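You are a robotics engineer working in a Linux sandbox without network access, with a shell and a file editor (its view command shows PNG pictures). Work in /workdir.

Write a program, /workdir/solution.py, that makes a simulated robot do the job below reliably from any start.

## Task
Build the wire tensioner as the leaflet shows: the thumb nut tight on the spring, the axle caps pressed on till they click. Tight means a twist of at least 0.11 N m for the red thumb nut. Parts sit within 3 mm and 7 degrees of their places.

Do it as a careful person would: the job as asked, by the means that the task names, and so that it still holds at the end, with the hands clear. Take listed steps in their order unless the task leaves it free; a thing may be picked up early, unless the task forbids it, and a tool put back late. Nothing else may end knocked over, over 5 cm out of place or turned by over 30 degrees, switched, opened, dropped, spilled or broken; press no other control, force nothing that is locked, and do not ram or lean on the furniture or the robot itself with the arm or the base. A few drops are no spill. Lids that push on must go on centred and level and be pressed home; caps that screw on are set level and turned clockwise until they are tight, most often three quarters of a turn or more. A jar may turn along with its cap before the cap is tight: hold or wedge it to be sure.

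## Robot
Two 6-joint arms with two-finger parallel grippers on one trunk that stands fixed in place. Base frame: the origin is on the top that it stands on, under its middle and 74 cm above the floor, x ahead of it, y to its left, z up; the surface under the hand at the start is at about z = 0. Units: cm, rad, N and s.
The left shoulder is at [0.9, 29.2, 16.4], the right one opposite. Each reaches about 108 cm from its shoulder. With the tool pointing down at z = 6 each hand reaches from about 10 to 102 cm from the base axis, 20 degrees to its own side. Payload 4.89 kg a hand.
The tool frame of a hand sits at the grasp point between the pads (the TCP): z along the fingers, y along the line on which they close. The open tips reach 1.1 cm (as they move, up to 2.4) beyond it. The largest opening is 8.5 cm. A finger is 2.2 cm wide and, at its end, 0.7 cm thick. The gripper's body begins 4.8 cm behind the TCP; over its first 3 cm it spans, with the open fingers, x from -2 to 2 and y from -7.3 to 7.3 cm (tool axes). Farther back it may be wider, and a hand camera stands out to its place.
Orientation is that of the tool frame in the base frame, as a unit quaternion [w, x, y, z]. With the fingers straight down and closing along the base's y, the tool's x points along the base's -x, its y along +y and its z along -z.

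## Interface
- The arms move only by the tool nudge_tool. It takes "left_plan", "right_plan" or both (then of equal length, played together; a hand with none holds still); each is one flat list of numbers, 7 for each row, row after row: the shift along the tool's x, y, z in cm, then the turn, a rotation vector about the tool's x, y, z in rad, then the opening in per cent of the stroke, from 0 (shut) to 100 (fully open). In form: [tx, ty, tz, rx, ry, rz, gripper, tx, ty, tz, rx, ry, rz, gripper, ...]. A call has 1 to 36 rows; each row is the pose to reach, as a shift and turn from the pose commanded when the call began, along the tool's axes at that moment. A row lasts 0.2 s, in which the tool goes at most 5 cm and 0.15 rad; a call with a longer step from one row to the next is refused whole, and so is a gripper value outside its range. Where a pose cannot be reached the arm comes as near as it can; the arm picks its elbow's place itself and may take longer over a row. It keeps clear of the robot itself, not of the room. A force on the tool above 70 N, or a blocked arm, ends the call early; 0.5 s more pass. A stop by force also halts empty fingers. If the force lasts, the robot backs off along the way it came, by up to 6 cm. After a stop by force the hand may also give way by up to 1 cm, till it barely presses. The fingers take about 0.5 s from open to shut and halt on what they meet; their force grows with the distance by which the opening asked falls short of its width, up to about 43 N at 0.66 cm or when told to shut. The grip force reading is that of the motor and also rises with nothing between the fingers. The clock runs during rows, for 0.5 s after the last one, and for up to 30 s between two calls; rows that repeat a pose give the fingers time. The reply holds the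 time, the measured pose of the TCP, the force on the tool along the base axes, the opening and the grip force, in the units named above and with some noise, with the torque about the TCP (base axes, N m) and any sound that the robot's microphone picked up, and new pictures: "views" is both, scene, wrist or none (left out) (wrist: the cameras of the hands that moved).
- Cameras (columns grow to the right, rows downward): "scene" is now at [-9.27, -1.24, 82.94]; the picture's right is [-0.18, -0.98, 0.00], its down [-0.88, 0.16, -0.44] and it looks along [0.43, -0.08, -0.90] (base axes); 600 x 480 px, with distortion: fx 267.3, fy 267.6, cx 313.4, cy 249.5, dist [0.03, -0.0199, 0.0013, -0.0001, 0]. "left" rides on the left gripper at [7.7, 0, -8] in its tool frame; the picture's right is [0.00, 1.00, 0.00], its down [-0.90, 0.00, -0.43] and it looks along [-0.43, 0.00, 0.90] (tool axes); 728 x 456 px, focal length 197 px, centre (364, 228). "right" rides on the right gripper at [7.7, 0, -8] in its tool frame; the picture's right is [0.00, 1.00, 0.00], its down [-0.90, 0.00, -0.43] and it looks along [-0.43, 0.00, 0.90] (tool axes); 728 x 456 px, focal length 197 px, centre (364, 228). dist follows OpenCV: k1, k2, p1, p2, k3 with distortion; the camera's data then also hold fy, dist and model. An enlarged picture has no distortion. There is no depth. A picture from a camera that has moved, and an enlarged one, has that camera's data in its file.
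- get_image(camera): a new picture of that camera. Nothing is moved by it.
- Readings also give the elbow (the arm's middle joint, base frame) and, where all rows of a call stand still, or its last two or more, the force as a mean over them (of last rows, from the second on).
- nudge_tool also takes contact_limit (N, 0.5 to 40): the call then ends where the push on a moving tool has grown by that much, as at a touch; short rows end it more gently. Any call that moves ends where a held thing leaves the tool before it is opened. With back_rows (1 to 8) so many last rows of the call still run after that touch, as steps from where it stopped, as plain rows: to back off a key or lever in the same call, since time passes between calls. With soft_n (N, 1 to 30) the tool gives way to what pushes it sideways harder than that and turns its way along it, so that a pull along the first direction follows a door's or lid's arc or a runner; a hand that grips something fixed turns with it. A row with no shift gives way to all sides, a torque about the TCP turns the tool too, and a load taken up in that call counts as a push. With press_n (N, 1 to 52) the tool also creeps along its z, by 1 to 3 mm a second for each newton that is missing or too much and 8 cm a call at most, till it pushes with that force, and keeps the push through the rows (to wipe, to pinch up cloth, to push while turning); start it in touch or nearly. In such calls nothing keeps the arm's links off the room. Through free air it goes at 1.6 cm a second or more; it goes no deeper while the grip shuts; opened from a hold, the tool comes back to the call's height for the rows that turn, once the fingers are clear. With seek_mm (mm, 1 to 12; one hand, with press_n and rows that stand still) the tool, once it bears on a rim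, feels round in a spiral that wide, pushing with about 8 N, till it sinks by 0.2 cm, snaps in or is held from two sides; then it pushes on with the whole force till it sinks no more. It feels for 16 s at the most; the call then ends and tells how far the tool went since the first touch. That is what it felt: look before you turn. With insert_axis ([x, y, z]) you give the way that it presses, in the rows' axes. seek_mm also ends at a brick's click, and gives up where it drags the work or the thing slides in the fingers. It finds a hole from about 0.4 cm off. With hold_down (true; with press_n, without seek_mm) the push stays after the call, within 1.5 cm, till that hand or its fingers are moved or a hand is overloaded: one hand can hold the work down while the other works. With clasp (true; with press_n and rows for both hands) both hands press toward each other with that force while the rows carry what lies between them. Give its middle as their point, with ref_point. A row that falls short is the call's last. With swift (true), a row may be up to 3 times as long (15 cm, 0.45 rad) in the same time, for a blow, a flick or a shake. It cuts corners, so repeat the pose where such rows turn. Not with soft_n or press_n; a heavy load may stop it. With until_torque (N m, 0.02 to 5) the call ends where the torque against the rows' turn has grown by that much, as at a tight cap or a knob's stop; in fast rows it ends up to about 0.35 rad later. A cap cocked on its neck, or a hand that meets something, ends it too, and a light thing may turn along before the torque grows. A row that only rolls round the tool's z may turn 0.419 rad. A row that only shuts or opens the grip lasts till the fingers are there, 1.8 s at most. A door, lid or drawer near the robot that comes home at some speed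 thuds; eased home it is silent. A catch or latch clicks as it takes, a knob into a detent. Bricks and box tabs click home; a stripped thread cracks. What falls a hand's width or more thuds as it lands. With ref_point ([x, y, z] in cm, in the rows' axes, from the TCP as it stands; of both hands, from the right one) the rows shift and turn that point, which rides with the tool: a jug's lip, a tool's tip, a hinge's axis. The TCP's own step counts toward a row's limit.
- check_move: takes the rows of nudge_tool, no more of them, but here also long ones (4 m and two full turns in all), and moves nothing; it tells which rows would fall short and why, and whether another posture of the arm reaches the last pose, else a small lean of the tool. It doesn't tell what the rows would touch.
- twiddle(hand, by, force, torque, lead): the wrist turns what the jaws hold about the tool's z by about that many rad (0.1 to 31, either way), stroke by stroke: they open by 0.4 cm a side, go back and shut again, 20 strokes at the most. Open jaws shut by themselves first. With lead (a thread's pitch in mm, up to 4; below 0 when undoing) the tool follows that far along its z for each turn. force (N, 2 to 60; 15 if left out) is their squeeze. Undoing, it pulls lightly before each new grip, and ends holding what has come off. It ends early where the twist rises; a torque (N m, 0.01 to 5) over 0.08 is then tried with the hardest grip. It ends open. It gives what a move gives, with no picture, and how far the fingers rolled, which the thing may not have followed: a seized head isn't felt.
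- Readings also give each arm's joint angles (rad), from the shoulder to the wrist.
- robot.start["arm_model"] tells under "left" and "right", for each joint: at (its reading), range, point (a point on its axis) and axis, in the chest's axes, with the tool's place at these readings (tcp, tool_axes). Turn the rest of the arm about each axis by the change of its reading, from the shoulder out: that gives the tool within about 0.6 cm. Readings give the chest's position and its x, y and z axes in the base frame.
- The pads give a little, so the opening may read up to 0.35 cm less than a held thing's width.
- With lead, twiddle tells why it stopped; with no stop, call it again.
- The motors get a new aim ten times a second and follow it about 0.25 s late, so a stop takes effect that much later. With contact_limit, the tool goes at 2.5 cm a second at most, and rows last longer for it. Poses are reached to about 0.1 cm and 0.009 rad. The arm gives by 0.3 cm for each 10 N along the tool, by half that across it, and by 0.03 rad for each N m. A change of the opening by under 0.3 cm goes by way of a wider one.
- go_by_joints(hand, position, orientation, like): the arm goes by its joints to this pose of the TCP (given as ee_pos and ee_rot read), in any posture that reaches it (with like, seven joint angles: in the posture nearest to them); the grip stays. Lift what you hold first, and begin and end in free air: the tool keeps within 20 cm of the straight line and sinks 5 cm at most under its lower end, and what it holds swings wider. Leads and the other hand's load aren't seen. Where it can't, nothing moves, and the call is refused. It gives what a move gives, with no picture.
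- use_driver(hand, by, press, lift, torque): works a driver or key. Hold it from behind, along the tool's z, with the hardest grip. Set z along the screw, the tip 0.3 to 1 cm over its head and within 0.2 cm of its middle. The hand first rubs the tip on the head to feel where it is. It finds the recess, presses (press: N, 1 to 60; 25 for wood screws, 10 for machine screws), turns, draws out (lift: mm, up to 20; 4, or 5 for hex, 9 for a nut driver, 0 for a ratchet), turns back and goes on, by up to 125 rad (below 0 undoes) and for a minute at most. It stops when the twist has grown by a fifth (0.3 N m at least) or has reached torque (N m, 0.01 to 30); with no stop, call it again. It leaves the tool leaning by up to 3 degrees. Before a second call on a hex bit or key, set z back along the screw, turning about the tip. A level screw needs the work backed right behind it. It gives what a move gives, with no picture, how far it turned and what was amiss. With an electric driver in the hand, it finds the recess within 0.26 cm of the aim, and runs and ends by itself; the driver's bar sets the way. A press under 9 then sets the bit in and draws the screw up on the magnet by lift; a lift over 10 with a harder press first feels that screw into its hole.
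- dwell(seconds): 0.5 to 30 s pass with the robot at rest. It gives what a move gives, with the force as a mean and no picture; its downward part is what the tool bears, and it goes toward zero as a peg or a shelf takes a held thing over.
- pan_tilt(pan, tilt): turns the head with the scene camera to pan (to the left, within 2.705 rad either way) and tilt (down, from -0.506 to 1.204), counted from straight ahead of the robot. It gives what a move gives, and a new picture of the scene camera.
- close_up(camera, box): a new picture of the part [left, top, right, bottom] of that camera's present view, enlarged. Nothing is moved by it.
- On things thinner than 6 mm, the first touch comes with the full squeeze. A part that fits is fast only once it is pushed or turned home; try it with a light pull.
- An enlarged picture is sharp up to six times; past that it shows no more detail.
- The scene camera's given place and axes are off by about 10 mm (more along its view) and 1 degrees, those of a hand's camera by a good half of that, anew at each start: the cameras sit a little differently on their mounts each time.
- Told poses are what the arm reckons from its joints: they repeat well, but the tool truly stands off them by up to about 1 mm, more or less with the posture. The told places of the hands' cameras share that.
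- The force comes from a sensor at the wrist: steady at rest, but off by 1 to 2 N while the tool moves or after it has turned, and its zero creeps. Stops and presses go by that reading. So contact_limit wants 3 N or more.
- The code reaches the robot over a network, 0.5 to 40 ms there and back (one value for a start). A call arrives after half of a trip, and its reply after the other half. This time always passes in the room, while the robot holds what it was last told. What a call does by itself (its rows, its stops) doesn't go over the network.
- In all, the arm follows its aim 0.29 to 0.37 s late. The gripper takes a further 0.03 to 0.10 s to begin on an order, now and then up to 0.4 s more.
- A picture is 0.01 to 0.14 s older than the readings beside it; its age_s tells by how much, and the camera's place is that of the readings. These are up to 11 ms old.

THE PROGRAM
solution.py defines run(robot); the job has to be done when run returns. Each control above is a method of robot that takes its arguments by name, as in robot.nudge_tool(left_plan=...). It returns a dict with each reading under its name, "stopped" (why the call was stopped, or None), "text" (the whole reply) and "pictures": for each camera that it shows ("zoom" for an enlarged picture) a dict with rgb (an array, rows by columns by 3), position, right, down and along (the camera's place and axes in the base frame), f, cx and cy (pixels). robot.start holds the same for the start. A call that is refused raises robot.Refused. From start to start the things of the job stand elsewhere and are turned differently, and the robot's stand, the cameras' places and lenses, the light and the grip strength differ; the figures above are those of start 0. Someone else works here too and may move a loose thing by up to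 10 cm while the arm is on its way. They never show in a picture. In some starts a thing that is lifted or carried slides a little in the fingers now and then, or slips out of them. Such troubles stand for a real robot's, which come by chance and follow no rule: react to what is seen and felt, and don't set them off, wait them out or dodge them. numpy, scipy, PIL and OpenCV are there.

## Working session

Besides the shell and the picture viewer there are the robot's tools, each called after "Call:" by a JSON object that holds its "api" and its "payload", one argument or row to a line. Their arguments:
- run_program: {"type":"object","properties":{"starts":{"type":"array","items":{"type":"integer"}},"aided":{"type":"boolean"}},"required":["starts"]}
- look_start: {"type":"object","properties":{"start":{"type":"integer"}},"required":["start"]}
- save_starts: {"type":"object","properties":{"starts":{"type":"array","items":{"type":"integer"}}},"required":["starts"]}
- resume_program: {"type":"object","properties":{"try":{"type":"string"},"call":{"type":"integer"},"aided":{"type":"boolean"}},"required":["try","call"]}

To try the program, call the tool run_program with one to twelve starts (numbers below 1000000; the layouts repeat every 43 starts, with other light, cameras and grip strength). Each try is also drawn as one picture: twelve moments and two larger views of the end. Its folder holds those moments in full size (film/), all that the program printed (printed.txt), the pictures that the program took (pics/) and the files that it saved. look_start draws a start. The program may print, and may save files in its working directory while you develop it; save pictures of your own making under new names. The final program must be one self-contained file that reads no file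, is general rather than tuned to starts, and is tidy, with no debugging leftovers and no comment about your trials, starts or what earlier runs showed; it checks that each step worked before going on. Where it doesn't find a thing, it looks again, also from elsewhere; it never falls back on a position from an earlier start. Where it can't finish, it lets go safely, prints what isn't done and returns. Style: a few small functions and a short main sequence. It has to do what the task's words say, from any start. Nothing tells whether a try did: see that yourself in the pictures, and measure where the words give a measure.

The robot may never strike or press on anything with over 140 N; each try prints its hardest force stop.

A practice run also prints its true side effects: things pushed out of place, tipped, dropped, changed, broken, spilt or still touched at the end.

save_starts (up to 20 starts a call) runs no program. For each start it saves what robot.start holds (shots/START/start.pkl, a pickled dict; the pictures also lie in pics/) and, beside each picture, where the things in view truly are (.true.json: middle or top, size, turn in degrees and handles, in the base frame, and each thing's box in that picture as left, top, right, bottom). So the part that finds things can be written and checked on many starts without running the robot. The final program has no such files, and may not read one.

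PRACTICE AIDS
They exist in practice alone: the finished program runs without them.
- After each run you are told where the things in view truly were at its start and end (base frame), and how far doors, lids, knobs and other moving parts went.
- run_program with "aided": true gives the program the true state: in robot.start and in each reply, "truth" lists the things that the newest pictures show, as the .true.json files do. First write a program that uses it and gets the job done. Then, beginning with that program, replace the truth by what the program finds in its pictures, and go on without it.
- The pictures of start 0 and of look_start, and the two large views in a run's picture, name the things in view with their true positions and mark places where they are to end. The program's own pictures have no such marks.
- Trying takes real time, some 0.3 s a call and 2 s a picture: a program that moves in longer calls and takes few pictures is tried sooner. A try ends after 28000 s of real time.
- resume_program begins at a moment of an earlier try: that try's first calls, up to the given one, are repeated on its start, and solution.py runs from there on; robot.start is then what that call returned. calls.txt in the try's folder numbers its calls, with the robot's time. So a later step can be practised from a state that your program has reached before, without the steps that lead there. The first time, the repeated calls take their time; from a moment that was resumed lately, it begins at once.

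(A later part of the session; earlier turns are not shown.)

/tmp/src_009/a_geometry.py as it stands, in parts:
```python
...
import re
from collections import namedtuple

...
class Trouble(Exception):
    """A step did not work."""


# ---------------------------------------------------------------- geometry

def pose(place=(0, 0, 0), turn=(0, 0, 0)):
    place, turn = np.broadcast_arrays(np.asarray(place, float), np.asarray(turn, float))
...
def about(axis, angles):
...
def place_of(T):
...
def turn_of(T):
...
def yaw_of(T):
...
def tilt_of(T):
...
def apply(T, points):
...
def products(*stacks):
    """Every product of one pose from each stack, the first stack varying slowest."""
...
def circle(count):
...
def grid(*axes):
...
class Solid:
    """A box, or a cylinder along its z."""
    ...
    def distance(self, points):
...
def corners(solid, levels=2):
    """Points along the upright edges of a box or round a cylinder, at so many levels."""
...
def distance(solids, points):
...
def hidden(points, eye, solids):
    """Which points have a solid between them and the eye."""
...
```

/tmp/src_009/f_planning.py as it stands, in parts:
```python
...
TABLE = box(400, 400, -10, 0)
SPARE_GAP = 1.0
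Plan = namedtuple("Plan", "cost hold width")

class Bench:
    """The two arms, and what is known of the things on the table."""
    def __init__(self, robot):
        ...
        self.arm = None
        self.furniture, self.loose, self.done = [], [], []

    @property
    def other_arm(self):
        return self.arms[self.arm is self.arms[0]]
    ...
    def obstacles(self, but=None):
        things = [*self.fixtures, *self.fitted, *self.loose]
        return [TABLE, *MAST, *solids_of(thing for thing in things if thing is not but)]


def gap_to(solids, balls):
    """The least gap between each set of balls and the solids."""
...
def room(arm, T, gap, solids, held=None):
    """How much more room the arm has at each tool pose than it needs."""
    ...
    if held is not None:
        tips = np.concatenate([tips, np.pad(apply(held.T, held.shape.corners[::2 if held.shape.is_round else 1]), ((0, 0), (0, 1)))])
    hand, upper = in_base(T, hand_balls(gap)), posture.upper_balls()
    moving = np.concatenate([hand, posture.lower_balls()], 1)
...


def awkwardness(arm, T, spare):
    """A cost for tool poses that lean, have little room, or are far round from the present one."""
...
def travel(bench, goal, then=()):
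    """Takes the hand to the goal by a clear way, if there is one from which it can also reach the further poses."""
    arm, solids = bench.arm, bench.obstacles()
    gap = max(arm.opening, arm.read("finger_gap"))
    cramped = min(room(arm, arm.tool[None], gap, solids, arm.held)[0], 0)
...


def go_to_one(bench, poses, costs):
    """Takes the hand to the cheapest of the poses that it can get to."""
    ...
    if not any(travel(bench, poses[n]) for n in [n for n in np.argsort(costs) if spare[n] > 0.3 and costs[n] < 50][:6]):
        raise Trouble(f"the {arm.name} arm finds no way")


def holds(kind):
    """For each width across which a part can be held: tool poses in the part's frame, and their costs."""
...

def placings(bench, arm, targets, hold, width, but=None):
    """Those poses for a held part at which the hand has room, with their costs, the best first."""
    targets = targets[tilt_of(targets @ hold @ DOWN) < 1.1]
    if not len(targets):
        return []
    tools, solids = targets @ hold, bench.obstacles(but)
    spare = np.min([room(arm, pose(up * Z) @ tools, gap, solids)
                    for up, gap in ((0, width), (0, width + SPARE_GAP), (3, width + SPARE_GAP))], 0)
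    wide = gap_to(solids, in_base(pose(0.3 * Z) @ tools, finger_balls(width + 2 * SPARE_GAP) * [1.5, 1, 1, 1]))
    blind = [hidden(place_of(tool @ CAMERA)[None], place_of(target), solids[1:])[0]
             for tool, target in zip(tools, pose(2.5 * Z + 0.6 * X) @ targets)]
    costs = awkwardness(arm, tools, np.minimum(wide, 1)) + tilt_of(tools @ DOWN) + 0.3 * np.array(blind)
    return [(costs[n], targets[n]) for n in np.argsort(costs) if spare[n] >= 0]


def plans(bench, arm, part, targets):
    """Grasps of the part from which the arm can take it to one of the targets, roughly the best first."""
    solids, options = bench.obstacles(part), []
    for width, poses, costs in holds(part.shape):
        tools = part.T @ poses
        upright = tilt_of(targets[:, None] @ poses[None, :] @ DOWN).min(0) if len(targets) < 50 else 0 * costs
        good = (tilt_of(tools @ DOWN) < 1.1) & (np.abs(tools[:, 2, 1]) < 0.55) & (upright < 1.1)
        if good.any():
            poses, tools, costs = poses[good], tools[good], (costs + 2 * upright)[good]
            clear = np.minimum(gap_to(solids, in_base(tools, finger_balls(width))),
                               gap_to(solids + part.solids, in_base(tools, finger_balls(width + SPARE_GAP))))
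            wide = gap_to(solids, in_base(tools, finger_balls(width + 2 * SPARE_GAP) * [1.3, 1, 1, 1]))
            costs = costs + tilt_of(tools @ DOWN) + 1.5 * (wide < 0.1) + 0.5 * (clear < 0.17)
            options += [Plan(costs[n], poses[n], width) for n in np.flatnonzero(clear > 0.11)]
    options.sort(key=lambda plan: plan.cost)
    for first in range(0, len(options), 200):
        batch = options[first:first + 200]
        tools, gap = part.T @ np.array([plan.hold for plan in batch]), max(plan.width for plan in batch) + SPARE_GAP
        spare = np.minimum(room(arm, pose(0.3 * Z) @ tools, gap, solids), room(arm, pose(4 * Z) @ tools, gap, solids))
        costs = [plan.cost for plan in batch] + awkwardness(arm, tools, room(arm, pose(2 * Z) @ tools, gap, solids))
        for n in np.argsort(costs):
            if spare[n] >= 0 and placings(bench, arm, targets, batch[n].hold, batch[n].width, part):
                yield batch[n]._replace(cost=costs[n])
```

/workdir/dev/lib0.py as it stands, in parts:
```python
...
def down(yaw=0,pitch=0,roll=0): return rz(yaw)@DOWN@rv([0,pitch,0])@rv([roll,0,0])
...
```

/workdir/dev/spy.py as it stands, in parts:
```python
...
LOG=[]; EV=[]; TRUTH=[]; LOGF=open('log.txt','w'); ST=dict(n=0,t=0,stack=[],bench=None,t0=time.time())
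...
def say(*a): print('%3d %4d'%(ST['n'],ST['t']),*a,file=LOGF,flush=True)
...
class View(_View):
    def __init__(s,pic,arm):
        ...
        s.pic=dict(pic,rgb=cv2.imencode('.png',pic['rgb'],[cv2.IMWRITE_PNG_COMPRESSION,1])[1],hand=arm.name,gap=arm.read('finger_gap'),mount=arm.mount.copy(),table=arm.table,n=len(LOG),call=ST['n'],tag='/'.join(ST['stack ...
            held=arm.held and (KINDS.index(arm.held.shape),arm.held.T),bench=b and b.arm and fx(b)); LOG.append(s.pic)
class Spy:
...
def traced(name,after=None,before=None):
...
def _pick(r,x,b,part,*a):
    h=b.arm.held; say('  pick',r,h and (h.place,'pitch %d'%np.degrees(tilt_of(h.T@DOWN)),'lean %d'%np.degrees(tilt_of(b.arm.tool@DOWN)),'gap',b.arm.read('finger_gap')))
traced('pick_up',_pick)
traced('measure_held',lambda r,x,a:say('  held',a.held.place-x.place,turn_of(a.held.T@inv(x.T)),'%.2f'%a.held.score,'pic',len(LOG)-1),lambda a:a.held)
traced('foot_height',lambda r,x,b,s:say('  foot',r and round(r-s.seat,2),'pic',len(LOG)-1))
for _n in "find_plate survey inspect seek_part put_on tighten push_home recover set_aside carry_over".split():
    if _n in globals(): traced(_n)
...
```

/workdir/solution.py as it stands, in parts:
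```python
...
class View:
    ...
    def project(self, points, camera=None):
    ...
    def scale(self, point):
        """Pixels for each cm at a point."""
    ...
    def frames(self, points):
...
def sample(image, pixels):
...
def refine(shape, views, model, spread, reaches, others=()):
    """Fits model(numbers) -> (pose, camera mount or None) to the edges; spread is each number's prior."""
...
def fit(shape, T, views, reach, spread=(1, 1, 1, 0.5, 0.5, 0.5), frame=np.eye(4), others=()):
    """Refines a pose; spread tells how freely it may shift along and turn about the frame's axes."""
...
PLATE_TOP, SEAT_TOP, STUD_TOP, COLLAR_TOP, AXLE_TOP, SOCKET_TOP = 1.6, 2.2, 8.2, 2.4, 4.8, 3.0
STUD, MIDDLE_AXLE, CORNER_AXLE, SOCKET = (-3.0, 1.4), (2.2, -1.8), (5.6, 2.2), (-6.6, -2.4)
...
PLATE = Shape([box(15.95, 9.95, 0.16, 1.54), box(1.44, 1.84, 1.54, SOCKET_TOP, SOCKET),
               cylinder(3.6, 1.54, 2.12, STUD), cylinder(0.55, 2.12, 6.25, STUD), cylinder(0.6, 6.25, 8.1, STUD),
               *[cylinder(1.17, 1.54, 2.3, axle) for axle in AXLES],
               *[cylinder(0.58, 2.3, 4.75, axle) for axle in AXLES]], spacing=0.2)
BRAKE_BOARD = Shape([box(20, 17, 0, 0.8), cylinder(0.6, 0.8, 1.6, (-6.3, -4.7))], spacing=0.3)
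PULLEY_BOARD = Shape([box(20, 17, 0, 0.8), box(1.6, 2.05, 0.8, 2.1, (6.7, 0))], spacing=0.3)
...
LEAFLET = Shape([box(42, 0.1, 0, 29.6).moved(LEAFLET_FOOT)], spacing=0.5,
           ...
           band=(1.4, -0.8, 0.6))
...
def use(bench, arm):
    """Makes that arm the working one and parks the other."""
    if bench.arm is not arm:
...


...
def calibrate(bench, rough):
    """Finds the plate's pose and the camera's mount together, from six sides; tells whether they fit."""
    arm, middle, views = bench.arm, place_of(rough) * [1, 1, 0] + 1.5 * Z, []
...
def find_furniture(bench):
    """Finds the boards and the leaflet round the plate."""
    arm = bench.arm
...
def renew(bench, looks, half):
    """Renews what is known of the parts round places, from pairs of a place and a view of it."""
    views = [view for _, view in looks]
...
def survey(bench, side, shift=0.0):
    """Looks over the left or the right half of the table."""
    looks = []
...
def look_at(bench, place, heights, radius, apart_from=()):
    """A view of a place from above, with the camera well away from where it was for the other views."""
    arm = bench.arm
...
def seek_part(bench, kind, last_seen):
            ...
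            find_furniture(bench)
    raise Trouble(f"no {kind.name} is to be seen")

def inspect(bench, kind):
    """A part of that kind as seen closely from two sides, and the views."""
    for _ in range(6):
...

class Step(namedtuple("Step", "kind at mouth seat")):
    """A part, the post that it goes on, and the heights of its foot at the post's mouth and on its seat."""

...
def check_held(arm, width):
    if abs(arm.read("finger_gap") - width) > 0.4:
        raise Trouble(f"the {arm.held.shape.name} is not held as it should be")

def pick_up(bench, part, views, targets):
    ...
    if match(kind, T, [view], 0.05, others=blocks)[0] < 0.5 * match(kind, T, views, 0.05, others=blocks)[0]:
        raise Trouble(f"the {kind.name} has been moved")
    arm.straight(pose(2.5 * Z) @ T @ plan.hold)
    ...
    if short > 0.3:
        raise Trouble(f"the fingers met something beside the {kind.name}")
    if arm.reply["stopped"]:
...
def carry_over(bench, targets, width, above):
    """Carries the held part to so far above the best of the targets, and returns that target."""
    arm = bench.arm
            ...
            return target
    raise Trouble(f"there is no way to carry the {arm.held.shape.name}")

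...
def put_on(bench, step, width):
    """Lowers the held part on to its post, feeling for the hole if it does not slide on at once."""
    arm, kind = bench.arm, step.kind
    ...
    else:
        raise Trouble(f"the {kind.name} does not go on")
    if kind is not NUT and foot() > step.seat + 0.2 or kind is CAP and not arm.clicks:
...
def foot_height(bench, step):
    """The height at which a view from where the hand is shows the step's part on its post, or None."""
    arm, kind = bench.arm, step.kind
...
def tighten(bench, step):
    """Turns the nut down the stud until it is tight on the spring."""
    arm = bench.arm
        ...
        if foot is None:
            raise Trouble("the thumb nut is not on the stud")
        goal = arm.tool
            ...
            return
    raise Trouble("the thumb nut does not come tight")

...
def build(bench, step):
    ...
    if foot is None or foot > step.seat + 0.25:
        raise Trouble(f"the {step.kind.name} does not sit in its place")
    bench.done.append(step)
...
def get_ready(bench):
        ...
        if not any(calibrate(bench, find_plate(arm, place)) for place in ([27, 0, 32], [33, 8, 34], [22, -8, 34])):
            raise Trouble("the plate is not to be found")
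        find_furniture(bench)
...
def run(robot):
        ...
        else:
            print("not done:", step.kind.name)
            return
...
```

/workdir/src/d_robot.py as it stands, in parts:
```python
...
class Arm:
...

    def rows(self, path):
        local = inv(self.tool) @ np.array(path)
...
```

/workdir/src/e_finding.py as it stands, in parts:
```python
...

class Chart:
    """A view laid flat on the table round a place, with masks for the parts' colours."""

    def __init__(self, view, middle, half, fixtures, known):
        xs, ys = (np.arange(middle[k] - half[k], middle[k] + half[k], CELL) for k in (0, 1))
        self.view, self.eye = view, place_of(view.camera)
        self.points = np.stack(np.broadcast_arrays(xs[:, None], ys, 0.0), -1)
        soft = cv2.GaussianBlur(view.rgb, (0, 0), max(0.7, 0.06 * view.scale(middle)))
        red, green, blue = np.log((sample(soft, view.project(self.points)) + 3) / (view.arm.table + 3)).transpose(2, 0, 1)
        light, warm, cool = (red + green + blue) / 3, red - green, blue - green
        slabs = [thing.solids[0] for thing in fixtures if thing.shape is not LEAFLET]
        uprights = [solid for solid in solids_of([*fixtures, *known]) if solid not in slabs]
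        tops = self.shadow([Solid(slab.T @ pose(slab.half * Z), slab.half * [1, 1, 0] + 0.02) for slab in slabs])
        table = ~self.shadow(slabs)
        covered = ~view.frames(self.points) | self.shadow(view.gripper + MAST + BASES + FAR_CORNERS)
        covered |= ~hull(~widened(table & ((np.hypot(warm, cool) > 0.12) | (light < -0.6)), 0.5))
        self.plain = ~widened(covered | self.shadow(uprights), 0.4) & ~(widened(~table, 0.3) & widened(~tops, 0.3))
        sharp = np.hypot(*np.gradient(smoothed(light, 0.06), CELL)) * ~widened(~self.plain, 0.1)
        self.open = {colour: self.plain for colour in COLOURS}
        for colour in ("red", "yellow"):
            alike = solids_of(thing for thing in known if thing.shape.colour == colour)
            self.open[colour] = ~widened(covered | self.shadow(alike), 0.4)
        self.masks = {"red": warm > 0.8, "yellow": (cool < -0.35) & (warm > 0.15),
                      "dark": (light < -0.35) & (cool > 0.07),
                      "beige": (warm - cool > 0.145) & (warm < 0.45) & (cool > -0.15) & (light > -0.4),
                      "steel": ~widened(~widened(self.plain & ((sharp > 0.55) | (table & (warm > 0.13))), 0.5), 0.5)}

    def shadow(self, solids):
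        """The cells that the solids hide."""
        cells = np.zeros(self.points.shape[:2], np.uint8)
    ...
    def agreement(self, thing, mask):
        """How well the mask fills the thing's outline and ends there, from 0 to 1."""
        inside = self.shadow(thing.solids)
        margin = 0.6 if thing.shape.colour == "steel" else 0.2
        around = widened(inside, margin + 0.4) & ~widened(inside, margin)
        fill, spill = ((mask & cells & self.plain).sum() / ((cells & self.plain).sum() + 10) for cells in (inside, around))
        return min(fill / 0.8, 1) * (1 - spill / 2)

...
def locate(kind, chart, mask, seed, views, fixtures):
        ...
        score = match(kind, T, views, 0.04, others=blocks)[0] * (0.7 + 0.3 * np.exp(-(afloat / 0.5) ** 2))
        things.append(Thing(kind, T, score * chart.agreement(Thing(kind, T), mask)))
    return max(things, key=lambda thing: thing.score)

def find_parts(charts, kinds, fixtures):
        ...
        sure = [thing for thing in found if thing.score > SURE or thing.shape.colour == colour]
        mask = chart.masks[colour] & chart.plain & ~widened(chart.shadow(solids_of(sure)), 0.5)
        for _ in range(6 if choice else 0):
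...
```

```bash
cd /workdir && python3 - <<'E'
s=open('src/e_finding.py').read()
a=s.index('class Chart:'); b=s.index('    def shadow(self, solids):')
s=s[:a]+'''class Chart:
    """A view laid flat on the table round a place; for each colour, where it shows and where it could."""

    def __init__(self, view, middle, half, fixtures, known):
        xs, ys = (np.arange(middle[k] - half[k], middle[k] + half[k], CELL) for k in (0, 1))
        self.view, self.eye = view, place_of(view.camera)
        self.points = np.stack(np.broadcast_arrays(xs[:, None], ys, 0.0), -1)
        soft = cv2.GaussianBlur(view.rgb, (0, 0), max(0.7, 0.06 * view.scale(middle)))
        red, green, blue = np.log((sample(soft, view.project(self.points)) + 3) / (view.arm.table + 3)).transpose(2, 0, 1)
        light, warm, cool = (red + green + blue) / 3, red - green, blue - green
        slabs = [thing.solids[0] for thing in fixtures if thing.shape is not LEAFLET]
        table = ~self.shadow(slabs)
        tops = self.shadow([Solid(slab.T @ pose(slab.half * Z), slab.half * [1, 1, 0] + 0.02) for slab in slabs])
        off_table = ~hull(~widened(table & ((np.hypot(warm, cool) > 0.12) | (light < -0.6)), 0.5))
        covered = off_table | ~view.frames(self.points) | self.shadow(view.gripper + MAST + BASES + FAR_CORNERS)
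        uprights = self.shadow([solid for solid in solids_of([*fixtures, *known]) if solid not in slabs])
        plain = ~widened(covered | uprights, 0.4) & ~(widened(~table, 0.3) & widened(~tops, 0.3))
        sharp = np.hypot(*np.gradient(smoothed(light, 0.06), CELL)) * ~widened(~plain, 0.1)
        self.open = {"dark": plain, "beige": plain, "steel": plain}
        for colour in ("red", "yellow"):
            alike = [thing for thing in known if thing.shape.colour == colour]
            leaflet = [thing for thing in fixtures if thing.shape is LEAFLET]
            self.open[colour] = ~widened(covered | self.shadow(solids_of(alike + leaflet)), 0.4)
        self.masks = {"red": warm > 0.8, "yellow": (cool < -0.35) & (warm > 0.15),
                      "dark": (light < -0.35) & (cool > 0.07),
                      "beige": (warm - cool > 0.145) & (warm < 0.45) & (cool > -0.15) & (light > -0.4),
                      "steel": ~widened(~widened(plain & ((sharp > 0.55) | (table & (warm > 0.13))), 0.5), 0.5)}

'''+s[b:]
s=s.replace('''        inside = self.shadow(thing.solids)
        margin = 0.6 if thing.shape.colour == "steel" else 0.2
        around = widened(inside, margin + 0.4) & ~widened(inside, margin)
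        fill, spill = ((mask & cells & self.plain).sum() / ((cells & self.plain).sum() + 10) for cells in (inside, around))
''','''        inside, free = self.shadow(thing.solids), self.open[thing.shape.colour]
        margin = 0.6 if thing.shape.colour == "steel" else 0.2
        around = widened(inside, margin + 0.4) & ~widened(inside, margin)
        fill, spill = ((mask & cells & free).sum() / ((cells & free).sum() + 10) for cells in (inside, around))
''')
s=s.replace("chart.masks[colour] & chart.plain & ~widened","chart.masks[colour] & chart.open[colour] & ~widened")
s=s.replace('''        things.append(Thing(kind, T, score * chart.agreement(Thing(kind, T), mask)))
''','''        score *= 0.9 if tilt_of(T) > 2.4 and not kind.reversible else 1
        things.append(Thing(kind, T, score * chart.agreement(Thing(kind, T), mask)))
''')
open('src/e_finding.py','w').write(s)

s=open('src/f_planning.py').read()
s=s.replace('''        self.furniture, self.loose, self.done = [], [], []
''','''        self.furniture, self.loose, self.done = [], [], []
        self.last_seen = None  # where the part now wanted last was
        self.tried = Counter()  # how often each way of fetching it has been tried
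''')
s=s.replace("return [TABLE, *MAST, *solids_of(","return [TABLE, *MAST, *FAR_CORNERS, *solids_of(")
s=s.replace('''        tips = np.concatenate([tips, np.pad(apply(held.T, held.shape.corners[::2 if held.shape.is_round else 1]), ((0, 0), (0, 1)))])
''','''        tips = np.concatenate([tips, np.pad(apply(held.T, held.shape.corners), ((0, 0), (0, 1)))])
''')
a=s.index('def placings(')
s=s[:a]+'''def placings(bench, arm, targets, hold, width, but=None):
    """Those poses for a held part at which the hand has room, with their costs, the best first."""
    tools = targets @ hold
    level = (tilt_of(tools @ DOWN) < MOST_LEAN) & (np.abs(tools[:, 2, 1]) < 0.4)
    if not level.any():
        return []
    targets, tools, solids = targets[level], tools[level], bench.obstacles(but)
    spare = np.min([room(arm, pose(up * Z) @ tools, gap, solids)
                    for up, gap in ((0, width), (0, width + SPARE_GAP), (3, width + SPARE_GAP))], 0)
    wide = gap_to(solids, in_base(pose(0.3 * Z) @ tools, finger_balls(width + 2 * SPARE_GAP) * [1.5, 1, 1, 1]))
    costs = awkwardness(arm, tools, np.minimum(wide, 1)) + tilt_of(tools @ DOWN)
    return [(costs[n], targets[n]) for n in np.argsort(costs) if spare[n] >= 0]


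def grasps(part, targets, solids):
    """The holds for which the fingers have room round the part, and which could set it like the targets."""
    ups = np.unique(targets[:, 2, :3].round(3), axis=0)
    for width, poses, costs in holds(part.shape):
        tools = part.T @ poses
        lean, later_lean = tilt_of(tools @ DOWN), np.arccos(np.clip(-poses[:, :3, 2] @ ups.T, -1, 1)).min(1)
        good = (np.maximum(lean, later_lean) < MOST_LEAN) & (np.abs(tools[:, 2, 1]) < 0.55)
        if good.any():
            poses, tools, costs = poses[good], tools[good], (costs + lean + 2 * later_lean)[good]
            clear = np.minimum(gap_to(solids, in_base(tools, finger_balls(width))),
                               gap_to(solids + part.solids, in_base(tools, finger_balls(width + SPARE_GAP))))
            wide = gap_to(solids, in_base(tools, finger_balls(width + 2 * SPARE_GAP) * [1.3, 1, 1, 1]))
            costs = costs + 1.5 * (wide < 0.1) + 0.5 * (clear < 0.17)
            yield from (Plan(costs[n], poses[n], width) for n in np.flatnonzero(clear > 0.11))


def plans(bench, arm, part, targets):
    """Grasps of the part from which the arm can take it to one of the targets, roughly the best first."""
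    solids, placeable = bench.obstacles(part), {}
    options = sorted(grasps(part, targets, solids), key=lambda plan: plan.cost)
    for first in range(0, len(options), 200):
        batch = options[first:first + 200]
        tools, gap = part.T @ np.array([plan.hold for plan in batch]), max(plan.width for plan in batch) + SPARE_GAP
        low, middle, high = (room(arm, pose(up * Z) @ tools, gap, solids) for up in (0.3, 2, 4))
        costs = [plan.cost for plan in batch] + awkwardness(arm, tools, middle)
        for n in [n for n in np.argsort(costs) if min(low[n], high[n]) >= 0]:
            _, hold, width = batch[n]
            seat_in_hand = (width, *inv(hold)[:3, 2:].round(2).ravel())
            if seat_in_hand not in placeable:
                placeable[seat_in_hand] = bool(placings(bench, arm, targets, hold, width, part))
            if placeable[seat_in_hand]:
                yield Plan(costs[n], hold, width)


def free_places(bench, arm, but=None):
    """A few level places, well clear of other things and handy for the arm."""
    places, patch = grid(np.arange(14, 41, 2), np.arange(-30, 31, 2), [0]), grid(*[np.arange(-5, 6)] * 2, [0])
    places[:, 2] = ground(bench.fixtures, places)
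    points, spread = places[:, None] + patch, norm(patch, axis=1)
    uneven = ground(bench.fixtures, points.reshape(-1, 3)).reshape(len(places), -1) != places[:, 2:]
    blocked = uneven | (distance(bench.obstacles(but), points + 0.5 * Z) < 0.45)
    clear = np.where(blocked, spread, 6).min(1)
    reach = norm(places - [BASE_X, arm.side * BASE_Y, 0], axis=1)
    costs = 0.04 * np.abs(reach - 52) + 0.02 * norm(places - place_of(arm.tool), axis=1) - clear + 9 * (places[:, 2] > 1)
    chosen = []
    for place in places[np.argsort(costs)]:
        if len(chosen) < 3 and all(norm(place - other) > 9 for other in chosen):
            chosen.append(place)
    return np.array(chosen)


def resting_poses(bench, arm, kind, attitude, but=None):
    """Poses in which a part can be set down at a free place with that attitude."""
    turns = products(about(Z, circle(8 if tilt_of(attitude) or not kind.is_round else 1)), attitude, kind.symmetries)
    places = free_places(bench, arm, but) + (rest_height(kind, turns[0]) + 0.05) * Z
    return products(pose(places), turns)
'''
s=s.replace("SPARE_GAP = 1.0\n","SPARE_GAP, MOST_LEAN = 1.0, 1.1\n")
open('src/f_planning.py','w').write(s)
s=open('src/a_geometry.py').read().replace("from collections import namedtuple","from collections import Counter, namedtuple")
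open('src/a_geometry.py','w').write(s)
E
cat > src/g_job.py <<'E'


# ---------------------------------------------------------------- the steps of the leaflet

class Step(namedtuple("Step", "kind at mouth seat")):
    """A part, the post that it goes on, and the heights of its foot at the post's mouth and on its seat."""

    def pose(self, plate, foot):
        return plate @ pose([*self.at, foot + self.kind.height / 2])

    def targets(self, plate):
        """The poses in which the hand may let go of the part."""
        return self.pose(plate, THREAD_TOP if self.kind is NUT else self.seat + 0.2) @ self.kind.symmetries


STEPS = [Step(GUIDE, SOCKET, SOCKET_TOP, PLATE_TOP),
         Step(FELT, STUD, STUD_TOP, SEAT_TOP),
         Step(FELT, STUD, STUD_TOP, SEAT_TOP + 0.9),
         Step(DISC, STUD, STUD_TOP, SEAT_TOP + 1.8),
         Step(SPRING, STUD, STUD_TOP, SEAT_TOP + 3.0),
         Step(NUT, STUD, STUD_TOP, SEAT_TOP + 4.8),
         Step(LARGE_PULLEY, MIDDLE_AXLE, AXLE_TOP, COLLAR_TOP),
         Step(SMALL_PULLEY, CORNER_AXLE, AXLE_TOP, COLLAR_TOP),
         Step(CAP, MIDDLE_AXLE, AXLE_TOP, COLLAR_TOP + 1.3),
         Step(CAP, CORNER_AXLE, AXLE_TOP, COLLAR_TOP + 1.3)]
THREAD_TOP, NUT_TORQUE, NUT_LEAD, CAP_FORCE = 7.6, 0.2, 1.0, 20
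ATTEMPTS = 7


# ---------------------------------------------------------------- looking round

def use(bench, arm):
    """Makes that arm the working one and parks the other."""
    if bench.arm is not arm:
        if bench.arm:
            travel(bench, polar_pose(bench.arm.side, *READY))
            bench.arm.park()
        bench.arm = arm
        arm.unpark()


def find_plate(arm):
    """The plate's rough pose, from high above it."""
    arm.table = table_colour(arm.view())
    views = [arm.view([25, 0, 0], 24)]
    poses = search(PLATE, pose([24, 0, 0]), views, 17, circle(36), 0.35, keep=8)
    poses = [fit(PLATE, T, views, 0.6, (2, 2, 2, 0, 0, 0.2)) for T in poses]
    return max(poses, key=lambda T: match(PLATE, T, views, 0.08)[0])


def calibrate(bench, rough):
    """Finds the plate's pose and the camera's mount together, from six sides; tells whether they fit."""
    arm, middle, views = bench.arm, place_of(rough) * [1, 1, 0] + 1.5 * Z, []
    arm.plate, arm.mount = pose(middle * [1, 1, 0], yaw_of(rough) * Z), np.eye(4)
    for yaw, pitch, back in ((1.5, 0, 2), (0, 0.45, -2), (0, 0, 2), (0, -0.3, 3), (-1.6, 0, 2), (-3, 0, 2)):
        if travel(bench, pose(middle, arm.side * yaw * Z) @ DOWN @ about(Y, pitch) @ pose([-back, 0, -12.5])):
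            views.append(arm.view(middle, 8.5))
    if len(views) < 4:
        return False

    def model(numbers):
        return pose([*numbers[:2], 0]) @ arm.plate @ about(Z, numbers[2]), pose(numbers[3:6], numbers[6:])

    spread = [1, 1, 0.1, 1, 1, 1, 0.02, 0.02, 0.02]
    arm.plate, arm.mount = refine(PLATE, views, model, spread, np.geomspace(1.6, 0.05, 14))
    return match(PLATE, arm.plate, views, 0.03)[0] > 0.38


def find_furniture(bench):
    """Finds the boards and the leaflet round the plate."""
    arm = bench.arm
    go_to_one(bench, products(pose(grid([27, 31], [-6, 0, 6], [32, 36])), DOWN), 0)
    views = [arm.view()]
    found = [find_fixture(shape, arm.plate @ pose(place), views, 12)
             for shape, place in ((BRAKE_BOARD, -21.5 * X), (PULLEY_BOARD, 21.5 * X), (LEAFLET, 25 * Y))]
    bench.furniture = [thing for thing in found if thing.score > 0.25 or thing.shape is LEAFLET]


def track_plate(bench):
    """Finds the plate anew from where the hand is, since it may have been shifted."""
    arm, others = bench.arm, solids_of(bench.fitted + bench.arm.load)
    views = [arm.view(place_of(arm.plate) + 2 * Z, 9)]
    T = fit(PLATE, arm.plate, views, 0.4, (0.3, 0.3, 0, 0, 0, 0.03), others=others)
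    lost = match(PLATE, T, views, 0.04, others=others)[0] < 0.25
    if lost:
        arm.straight(raised(arm.tool, 26))
        T = find_fixture(PLATE, arm.plate, [arm.view(place_of(arm.plate), 20)], 12).T
    if lost or norm(place_of(T - arm.plate)) > 0.3:
        bench.other_arm.plate = T
    arm.plate = T
    if lost:
        raise Trouble("the plate is not where it was")


def renew(bench, looks, half):
    """Renews what is known of the parts round places, from pairs of a place and a view of it."""
    views = [view for _, view in looks]
    bench.furniture = [thing if thing.shape is LEAFLET else
                       Thing(thing.shape, fit(thing.shape, thing.T, views, 0.3, (0.2, 0.2, 0, 0, 0, 0.02)))
                       for thing in bench.furniture]
    kinds = {step.kind for step in STEPS[len(bench.done):]}
    charts = [Chart(view, place, half, bench.fixtures, bench.fitted) for place, view in looks]
    found = find_parts(charts, [kind for kind in KINDS if kind in kinds], bench.fixtures)
    unseen = [thing for thing in bench.loose
              if not any((np.abs(thing.place - place)[:2] < np.subtract(half, 3)).all() for place, _ in looks)]
    bench.loose = found + [thing for thing in unseen if distance(solids_of(found), thing.place) > 0.5]


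def survey(bench, side, shift=0.0):
    """Looks over the left or the right half of the table."""
    looks = []
    for x, station in ((44, 40), (23, 26), (2, 15)):
        offsets = grid([0, 5, 10], side * np.array([0, -7, -14, -21]), [0, 5])
        poses = pose(offsets + [station, side * (24 + shift), 30]) @ about(Z, shift / 20) @ DOWN
        go_to_one(bench, poses, norm(offsets, axis=1))
        looks += [(place, bench.arm.view(place, 13)) for place in grid([x], side * np.array([13.5, 40.5]), [0])]
    renew(bench, looks, (13, 17))


def look_at(bench, place, heights, radius, apart_from=()):
    """A view of a place from above, with the camera well away from where it was for the other views."""
    arm = bench.arm
    poses = products(pose(place), about(Z, circle(16)), DOWN, about(Y, np.array([0, 0.3, -0.3, 0.6])),
                     pose(grid([-2], [0], np.negative(heights))))
    eyes = place_of(poses @ CAMERA)
    costs = 0.1 * norm(place_of(poses) - place, axis=1)
    costs += 5 * hidden(eyes, place + Z, solids_of(bench.fixtures + bench.fitted) + MAST + BASES)
    for view in apart_from:
        costs += 0.5 * np.maximum(11 - norm((eyes - place_of(view.camera))[:, :2], axis=1), 0)
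    arm.opening = FULL_GAP
    go_to_one(bench, poses, costs)
    return arm.view(place, radius)


def look_closely(bench, place):
    """Renews what is known of the parts round a place from two near views, and returns these."""
    try:
        views = [look_at(bench, place, [7, 10, 14], 7.5)]
    except NoWay:
        use(bench, bench.other_arm)
        views = [look_at(bench, place, [7, 10, 14, 20], 7.5)]
    views.append(look_at(bench, place, [7, 10, 14, 20], 7.5, views))
    renew(bench, [(place, view) for view in views], (8, 8))
    return views


def use_handy_arm(bench, place):
    """Changes arms if the place is too near to the working arm's base or too far from it."""
    mine, other = (abs(arm.range_to(place) - 55) for arm in (bench.arm, bench.other_arm))
    if mine > max(28, other):
        use(bench, bench.other_arm)


def searches(bench):
    """Looks round where the wanted part last was, at doubtful finds, and over the table from ever new places."""
    if bench.last_seen is not None:
        yield renew(bench, [(bench.last_seen, look_at(bench, bench.last_seen, [20, 25], 16))], (17, 17))
    for shift in (-6, 6, 0, -12):
        for side in (-bench.arm.side, bench.arm.side):
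            yield survey(bench, side, shift)
        for doubtful in [thing for thing in bench.loose if thing.score < SURE][:3]:
            use_handy_arm(bench, doubtful.place)
            yield look_closely(bench, doubtful.place)
        use(bench, bench.other_arm)
        find_furniture(bench)


def inspect(bench, kind):
    """A part of that kind as seen closely from two sides, and the views."""
    misled = []
    for _ in itertools.chain([None], searches(bench)):
        while guesses := [thing for thing in bench.loose if thing.shape is kind
                          and all(norm(thing.place - place) > 1.5 for place in misled)]:
            bench.last_seen = place = max(guesses, key=lambda thing: thing.score).place
            if not bench.tried:
                use_handy_arm(bench, place)
            views = look_closely(bench, place)
            for part in bench.loose:
                if part.shape is kind and norm(part.place - place) < 4 and part.score > 0.22:
                    return part, views
            misled.append(place)
    raise Trouble(f"no {kind.name} is to be seen")


def foot_height(bench, step):
    """The height at which a view from where the hand is shows the step's part on its post, or None."""
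    arm, kind = bench.arm, step.kind
    track_plate(bench)
    T, blocks = step.pose(arm.plate, step.seat), solids_of([*bench.fixtures, *bench.fitted])
    views = [arm.view(place_of(T) + Z, 4)]
    lifts = np.arange(-0.2, step.mouth - step.seat + 0.2, 0.05)
    scores = match(kind, T, views, 0.06, np.outer(lifts, Z), blocks)
    return step.seat + lifts[scores.argmax()] if scores.max() > 0.3 else None


# ---------------------------------------------------------------- handling the parts

def check_held(arm):
    if abs(arm.read("finger_gap") - arm.span) > 0.4:
        raise Trouble(f"the {arm.held.shape.name} is not held as it should be")


def measure_held(arm):
    """Finds anew how the part sits between the fingers; returns how far it has slid."""
    kind, before = arm.held.shape, arm.held.T
    view = arm.view(arm.load[0].place, 3.6)
    check_held(arm)
    shifts, tried = grid(np.linspace(-1.2, 1.2, 17), [0], np.linspace(-0.6, 0.6, 5)), []
    for turn in (0, -0.25, 0.25):
        T = view.tool @ pose(place_of(before), turn * Y) @ pose(-place_of(before)) @ before
        scores = match(kind, T, [view], 0.1, shifts @ view.tool[:3, :3].T) - 0.1 * norm(shifts, axis=1)
        tried.append(pose(view.tool[:3, :3] @ shifts[scores.argmax()]) @ T)
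    poses = [fit(kind, T, [view], 0.3, (0.3, 0.03, 0.1, 0, 0.05, 0), view.tool) for T in [view.tool @ before, *tried]]
    scores = [match(kind, T, [view], 0.04)[0] for T in poses]
    best = np.argmax(np.multiply(scores, [1.15, 1, 1, 1]))
    arm.held = Thing(kind, inv(view.tool) @ poses[best], scores[best])
    return norm(apply(arm.held.T, kind.corners) - apply(before, kind.corners), axis=1).max()


def close_on(arm, kind, T, width):
    """Shuts the fingers on a part at that pose."""
    arm.grip(0)
    if abs(arm.read("finger_gap") - width) > 0.4:
        arm.grip(width + SPARE_GAP)
        raise Trouble(f"the fingers did not shut on the {kind.name} as they should")
    between = inv(arm.tool) @ T
    arm.held, arm.span = Thing(kind, pose(-between[1, 3] * Y) @ between), width


def pick_up(bench, part, views, targets):
    """Takes the part in a grasp that suits the targets."""
    arm, kind = bench.arm, part.shape
    for plan in itertools.islice(plans(bench, arm, part, targets), 10):
        arm.opening = plan.width + SPARE_GAP
        if travel(bench, pose(4 * Z) @ part.T @ plan.hold, then=[part.T @ plan.hold]):
            break
    else:
        raise NoWay(f"there is no way to the {kind.name}")
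    blocks, view = solids_of(bench.fixtures), arm.view(part.place, 3.2)
    T = fit(kind, part.T, [*views, view], 0.15, (0.1, 0.1, 0.02, 0.01, 0.01, 0.02), others=blocks)
    if match(kind, T, [view], 0.05, others=blocks)[0] < 0.5 * match(kind, T, views, 0.05, others=blocks)[0]:
        raise Trouble(f"the {kind.name} has been moved")
    arm.straight(pose(2.5 * Z) @ T @ plan.hold)
    if arm.feel_to(T @ plan.hold) > 0.3:
        raise Trouble(f"the fingers met something beside the {kind.name}")
    if arm.reply["stopped"]:
        arm.straight(pose(0.15 * Z) @ arm.tool)
    close_on(arm, kind, T, plan.width)
    bench.loose.remove(part)
    arm.straight(pose(4 * Z) @ arm.tool, 1.0)
    measure_held(arm)


def carry_over(bench, targets, above):
    """Carries the held part to so far above the best of the targets, and returns that target."""
    arm = bench.arm
    for _ in range(3):
        hold = inv(arm.held.T)
        for _, target in placings(bench, arm, targets, hold, arm.span)[:8]:
            if travel(bench, pose(above * Z) @ target @ hold, then=[target @ hold]):
                break
        else:
            break
        if measure_held(arm) < 0.35:
            return target
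    raise NoWay(f"there is no way to carry the {arm.held.shape.name}")


def let_go(arm, height):
    """Opens the fingers and lifts their tips to that height."""
    arm.grip(max(arm.read("finger_gap"), 1.0) + SPARE_GAP)
    arm.held = None
    arm.straight(raised(arm.tool, height + tip_reach(arm.opening)), 1.5)


def set_down(bench, targets):
    """Sets the held part down at one of the targets."""
    arm = bench.arm
    target = carry_over(bench, targets, 3)
    arm.feel_to(pose(-0.5 * Z) @ target @ inv(arm.held.T), 3)
    arm.straight(pose(0.1 * Z) @ arm.tool)
    bench.loose += arm.load
    bench.last_seen = place_of(target)
    let_go(arm, target[2, 3] + 5)


def best_way(bench, part, step):
    """The arm to take the part with, and either None for straight to its post or poses to set it down in first."""
    best, tipped = (np.inf, None, None, None), about(Y, 1.15) if part.shape is DISC else LYING
    for (extra, attitude), arm in itertools.product(((0, None), (2, UPRIGHT), (5, tipped)), (bench.arm, bench.other_arm)):
        way = arm.name, extra
        extra += 0.6 * (arm is not bench.arm) + 0.5 * bench.tried[way] ** 2
        if extra < best[0]:
            stage = None if attitude is None else resting_poses(bench, arm, part.shape, attitude, part)
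            plan = next(plans(bench, arm, part, step.targets(arm.plate) if stage is None else stage), None)
            if plan and extra + plan.cost < best[0]:
                best = extra + plan.cost, way, arm, stage
    if best[1] is None:
        raise NoWay(f"there is no way to take the {part.shape.name}")
    return best[1:]


def fetch(bench, step):
    """Picks up the step's part in a grasp in which it can be put on, setting it down in between if need be."""
    for _ in range(7):
        part, views = inspect(bench, step.kind)
        way, arm, stage = best_way(bench, part, step)
        bench.tried[way] += arm is bench.arm
        if arm is not bench.arm:
            use(bench, arm)
        elif stage is None:
            return pick_up(bench, part, views, step.targets(arm.plate))
        else:
            pick_up(bench, part, views, stage)
            set_down(bench, stage)
    raise Trouble(f"the {step.kind.name} does not come into a fit grasp")


def foot_of(arm):
    return arm.load[0].place[2] - arm.held.shape.height / 2


def push_home(arm, step):
    """Pushes the held part down its post, a cap till it clicks, and lets go of it."""
    if step.kind is CAP:
        arm.press(CAP_FORCE)
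    elif step.kind is not NUT and foot_of(arm) > step.seat + 0.2:
        arm.press(14)
    let_go(arm, step.mouth + 2.5)


def put_on(bench, step):
    """Lowers the held part on to its post, feeling for the hole if it does not slide on at once."""
    arm, kind, entered = bench.arm, step.kind, step.mouth - (0.42 if step.kind is NUT else 0.6)
    for _ in range(3):
        targets = step.targets(arm.plate)
        start = step.pose(arm.plate, step.mouth + 1.2)
        spin = inv(targets[0]) @ carry_over(bench, targets, start[2, 3] - targets[0, 2, 3])
        track_plate(bench)
        arm.straight(step.pose(arm.plate, step.mouth + 0.4) @ spin @ inv(arm.held.T))
        check_held(arm)
        arm.feel_to(step.pose(arm.plate, step.seat - 0.4) @ spin @ inv(arm.held.T))
        check_held(arm)
        if foot_of(arm) > entered:
            arm.press(8, seek_mm=5)
            check_held(arm)
        if foot_of(arm) < entered:
            return push_home(arm, step)
        arm.straight(pose(1.4 * Z) @ arm.tool)
    raise Trouble(f"the {kind.name} does not go on")


def over_post(bench, step):
    """Brings the open hand upright over the step's post; returns the height of the part there, or None."""
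    arm, kind = bench.arm, step.kind
    arm.opening = gap = kind.band[0] + SPARE_GAP
    spins = about(Z, circle(16 if kind.is_round else 2))
    lowest, poses = (products(arm.plate @ pose([*step.at, tips + tip_reach(gap)]), spins, DOWN)
                     for tips in (step.seat + kind.height - 0.6, step.mouth + 3))
    swings = about(Z, np.array([-1.6, 0, 1.6] if kind is NUT else [0]))
    cramped = np.any([room(arm, lowest @ swing, gap, bench.obstacles()) < 0 for swing in swings], 0)
    go_to_one(bench, poses, 3.0 * cramped)
    return foot_height(bench, step)


def reach_round(arm, step, foot):
    """Lowers the open fingers round the step's part where it is on its post; returns the part's pose."""
    kind = step.kind
    T = step.pose(arm.plate, foot)
    tips = max(kind.height / 2 + kind.band[1] + 0.25, kind.height - 1.0)
    place = apply(arm.plate, [*step.at, foot + tips + tip_reach(kind.band[0])])
    if arm.feel_to(pose(place, yaw_of(arm.tool @ DOWN) * Z) @ DOWN) > 0.4:
        raise Trouble(f"the fingers do not get round the {kind.name}")
    return T


def tighten(bench, step):
    """Turns the nut down the stud until it is tight on the spring."""
    arm, foot = bench.arm, over_post(bench, step)
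    for _ in range(8):
        if foot is None:
            raise Trouble("the thumb nut is not on the stud")
        reach_round(arm, step, foot)
        stopped = arm.call("twiddle", hand=arm.name, by=25, force=15, torque=NUT_TORQUE, lead=NUT_LEAD)
        foot = foot_height(bench, step)
        if stopped and "torque" in stopped and foot and foot < step.seat + 0.3:
            return let_go(arm, step.mouth + 2.5)
    raise Trouble("the thumb nut does not come tight")


def make_fast(bench, step, clicks):
    """Sees to it that the part on its post is down on its seat, and a cap clicked on."""
    arm, foot = bench.arm, foot_height(bench, step)
    if foot is None or foot > step.seat + 0.45 or (step.kind is CAP and arm.clicks == clicks):
        foot = over_post(bench, step)
        if foot is not None and (foot > step.seat + 0.45 or step.kind is CAP):
            close_on(arm, step.kind, reach_round(arm, step, foot), step.kind.band[0])
            push_home(arm, step)
            foot = foot_height(bench, step)
    if foot is None or foot > step.seat + 0.45:
        raise Trouble(f"the {step.kind.name} does not sit in its place")


def build(bench, step):
    """Fetches the step's part, unless an earlier attempt has left it on its post, puts it on and makes it fast."""
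    clicks = bench.arm.clicks
    if not bench.tried or over_post(bench, step) is None:
        fetch(bench, step)
        clicks = bench.arm.clicks
        put_on(bench, step)
        bench.last_seen = apply(bench.arm.plate, [*step.at, 0])
    if step.kind is NUT:
        tighten(bench, step)
    else:
        make_fast(bench, step, clicks)
    bench.done.append(step)
    bench.tried.clear()
    bench.last_seen = None


def recover(bench):
    """Frees the hand and lifts it; a part that it still holds is set down."""
    arm = bench.arm
    if arm.held:
        bench.last_seen = arm.load[0].place * [1, 1, 0]
    if arm.held and arm.read("finger_gap") > 0.3:
        kind, arm.span = arm.held.shape, arm.read("finger_gap")
        try:
            arm.straight(raised(arm.tool, 14))
            upright = resting_poses(bench, arm, kind, UPRIGHT)
            set_down(bench, upright if placings(bench, arm, upright, inv(arm.held.T), arm.span) else
                     resting_poses(bench, arm, kind, LYING))
        except Trouble:
            if arm.held and arm.read("finger_gap") > 0.3:
                arm.feel_to(pose(-arm.tool[2, 3] * Z) @ arm.tool, 4)
                bench.last_seen = arm.load[0].place * [1, 1, 0]
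    let_go(arm, 11)


def get_bearings(bench, arm):
    """Has the arm find the plate, measure its camera by it, and survey the half of the table across from it."""
    use(bench, arm)
    for place in ([27, 0, 32], [33, 8, 34], [22, -8, 34]):
        arm.straight(raised(arm.tool, 30))
        arm.straight(pose(place) @ DOWN)
        if calibrate(bench, find_plate(arm)):
            find_furniture(bench)
            return survey(bench, -arm.side)
    raise Trouble("the plate is not to be found")


def persist(bench, job, argument):
    """Tries a job several times, freeing the hand after each setback; tells whether it got done."""
    for _ in range(ATTEMPTS):
        try:
            job(bench, argument)
            return True
        except Trouble as trouble:
            print("setback:", trouble)
        with suppress(Trouble):
            recover(bench)
    return False


def run(robot):
    bench = Bench(robot)
    for arm in bench.arms:
        with suppress(Trouble):
            arm.park()
    if all(persist(bench, get_bearings, arm) for arm in bench.arms):
        all(persist(bench, build, step) for step in STEPS)
    with suppress(Trouble):
        travel(bench, polar_pose(bench.arm.side, *READY))
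    left = [step.kind.name for step in STEPS[len(bench.done):]]
    print("not done: " + ", ".join(left) if left else "the wire tensioner is built")
E
python3 - <<'E'
def sub(path,old,new):
    s=open(path).read(); assert s.count(old)==1,(path,old); open(path,'w').write(s.replace(old,new))
sub('/workdir/src/a_geometry.py','from collections import Counter, namedtuple\n','from collections import Counter, namedtuple\nfrom contextlib import suppress\n')
sub('/workdir/src/a_geometry.py','''    """A step did not work."""
''','''    """A step did not work."""


class NoWay(Trouble):
    """The arm finds no clear way."""
''')
sub('/workdir/src/f_planning.py','raise Trouble(f"the {arm.name} arm finds no way")','raise NoWay(f"the {arm.name} arm finds no way")')
sub('/workdir/src/d_robot.py','''    def rows(self, path):''','''    def range_to(self, places):
        return norm((places - [BASE_X, self.side * BASE_Y, 0])[..., :2], axis=-1)

    def rows(self, path):''')
sub('/workdir/src/f_planning.py','''    reach = norm(places - [BASE_X, arm.side * BASE_Y, 0], axis=1)
    costs = 0.04 * np.abs(reach - 52) + 0.02 * norm(places - place_of(arm.tool), axis=1) - clear + 9 * (places[:, 2] > 1)
''','''    costs = 0.04 * np.abs(arm.range_to(places) - 52) + 0.02 * norm(places - place_of(arm.tool), axis=1) - clear
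    costs += 9 * (places[:, 2] > 1)
''')
s=open('/workdir/dev/spy.py').read()
s=s.replace("""traced('measure_held',lambda r,x,a:say('  held',a.held.place-x.place,turn_of(a.held.T@inv(x.T)),'%.2f'%a.held.score,'pic',len(LOG)-1),lambda a:a.held)""",
"""traced('measure_held',lambda r,x,a:say('  held %.2f'%r,a.held.place-x.place,turn_of(a.held.T@inv(x.T)),'%.2f'%a.held.score,'pic',len(LOG)-1),lambda a:a.held)
def _track(r,x,b):
    v=LOG[-1]['view'](); say('  plate',place_of(b.arm.plate-x)[:2],'%.3f'%(yaw_of(b.arm.plate)-yaw_of(x)),'%.2f'%match(PLATE,b.arm.plate,[v],0.04,others=solids_of(b.fitted+b.arm.load))[0],'pic',len(LOG)-1)
traced('track_plate',_track,lambda b:b.arm.plate)
traced('best_way',lambda r,x,*a:say('  way',r[0],'%.1fs'%(time.time()-x)),lambda *a:time.time())
_match=match
def match(*a,**k):
    r=_match(*a,**k); ST['score']=r.max(); return r""")
s=s.replace("say('  foot',r and round(r-s.seat,2),'pic'","say('  foot',r and round(r-s.seat,2),'%.2f'%ST['score'],'pic'")
s=s.replace("v=LOG[-1]['view']()","v=ST['view']").replace("LOG.append(s.pic)","LOG.append(s.pic); ST['view']=s")
s=s.replace("seek_part put_on tighten push_home recover set_aside carry_over","put_on tighten push_home recover set_down carry_over over_post make_fast fetch")
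s=s.replace("say('  pick',r,h and","say('  pick',h and")
open('/workdir/dev/spy.py','w').write(s)
E
cd /workdir && ./mk.sh && awk 'length>120{print FILENAME": "FNR}' src/*.py; python3 -V; python3 -m pyflakes solution.py 2>&1 | head
```

```text
src/b_fitting.py: 12
src/b_fitting.py: 67
src/b_fitting.py: 147
src/b_fitting.py: 155
src/d_robot.py: 44
src/e_finding.py: 66
src/g_job.py: 290
Python 3.13.15
python3.13: No module named pyflakes
```

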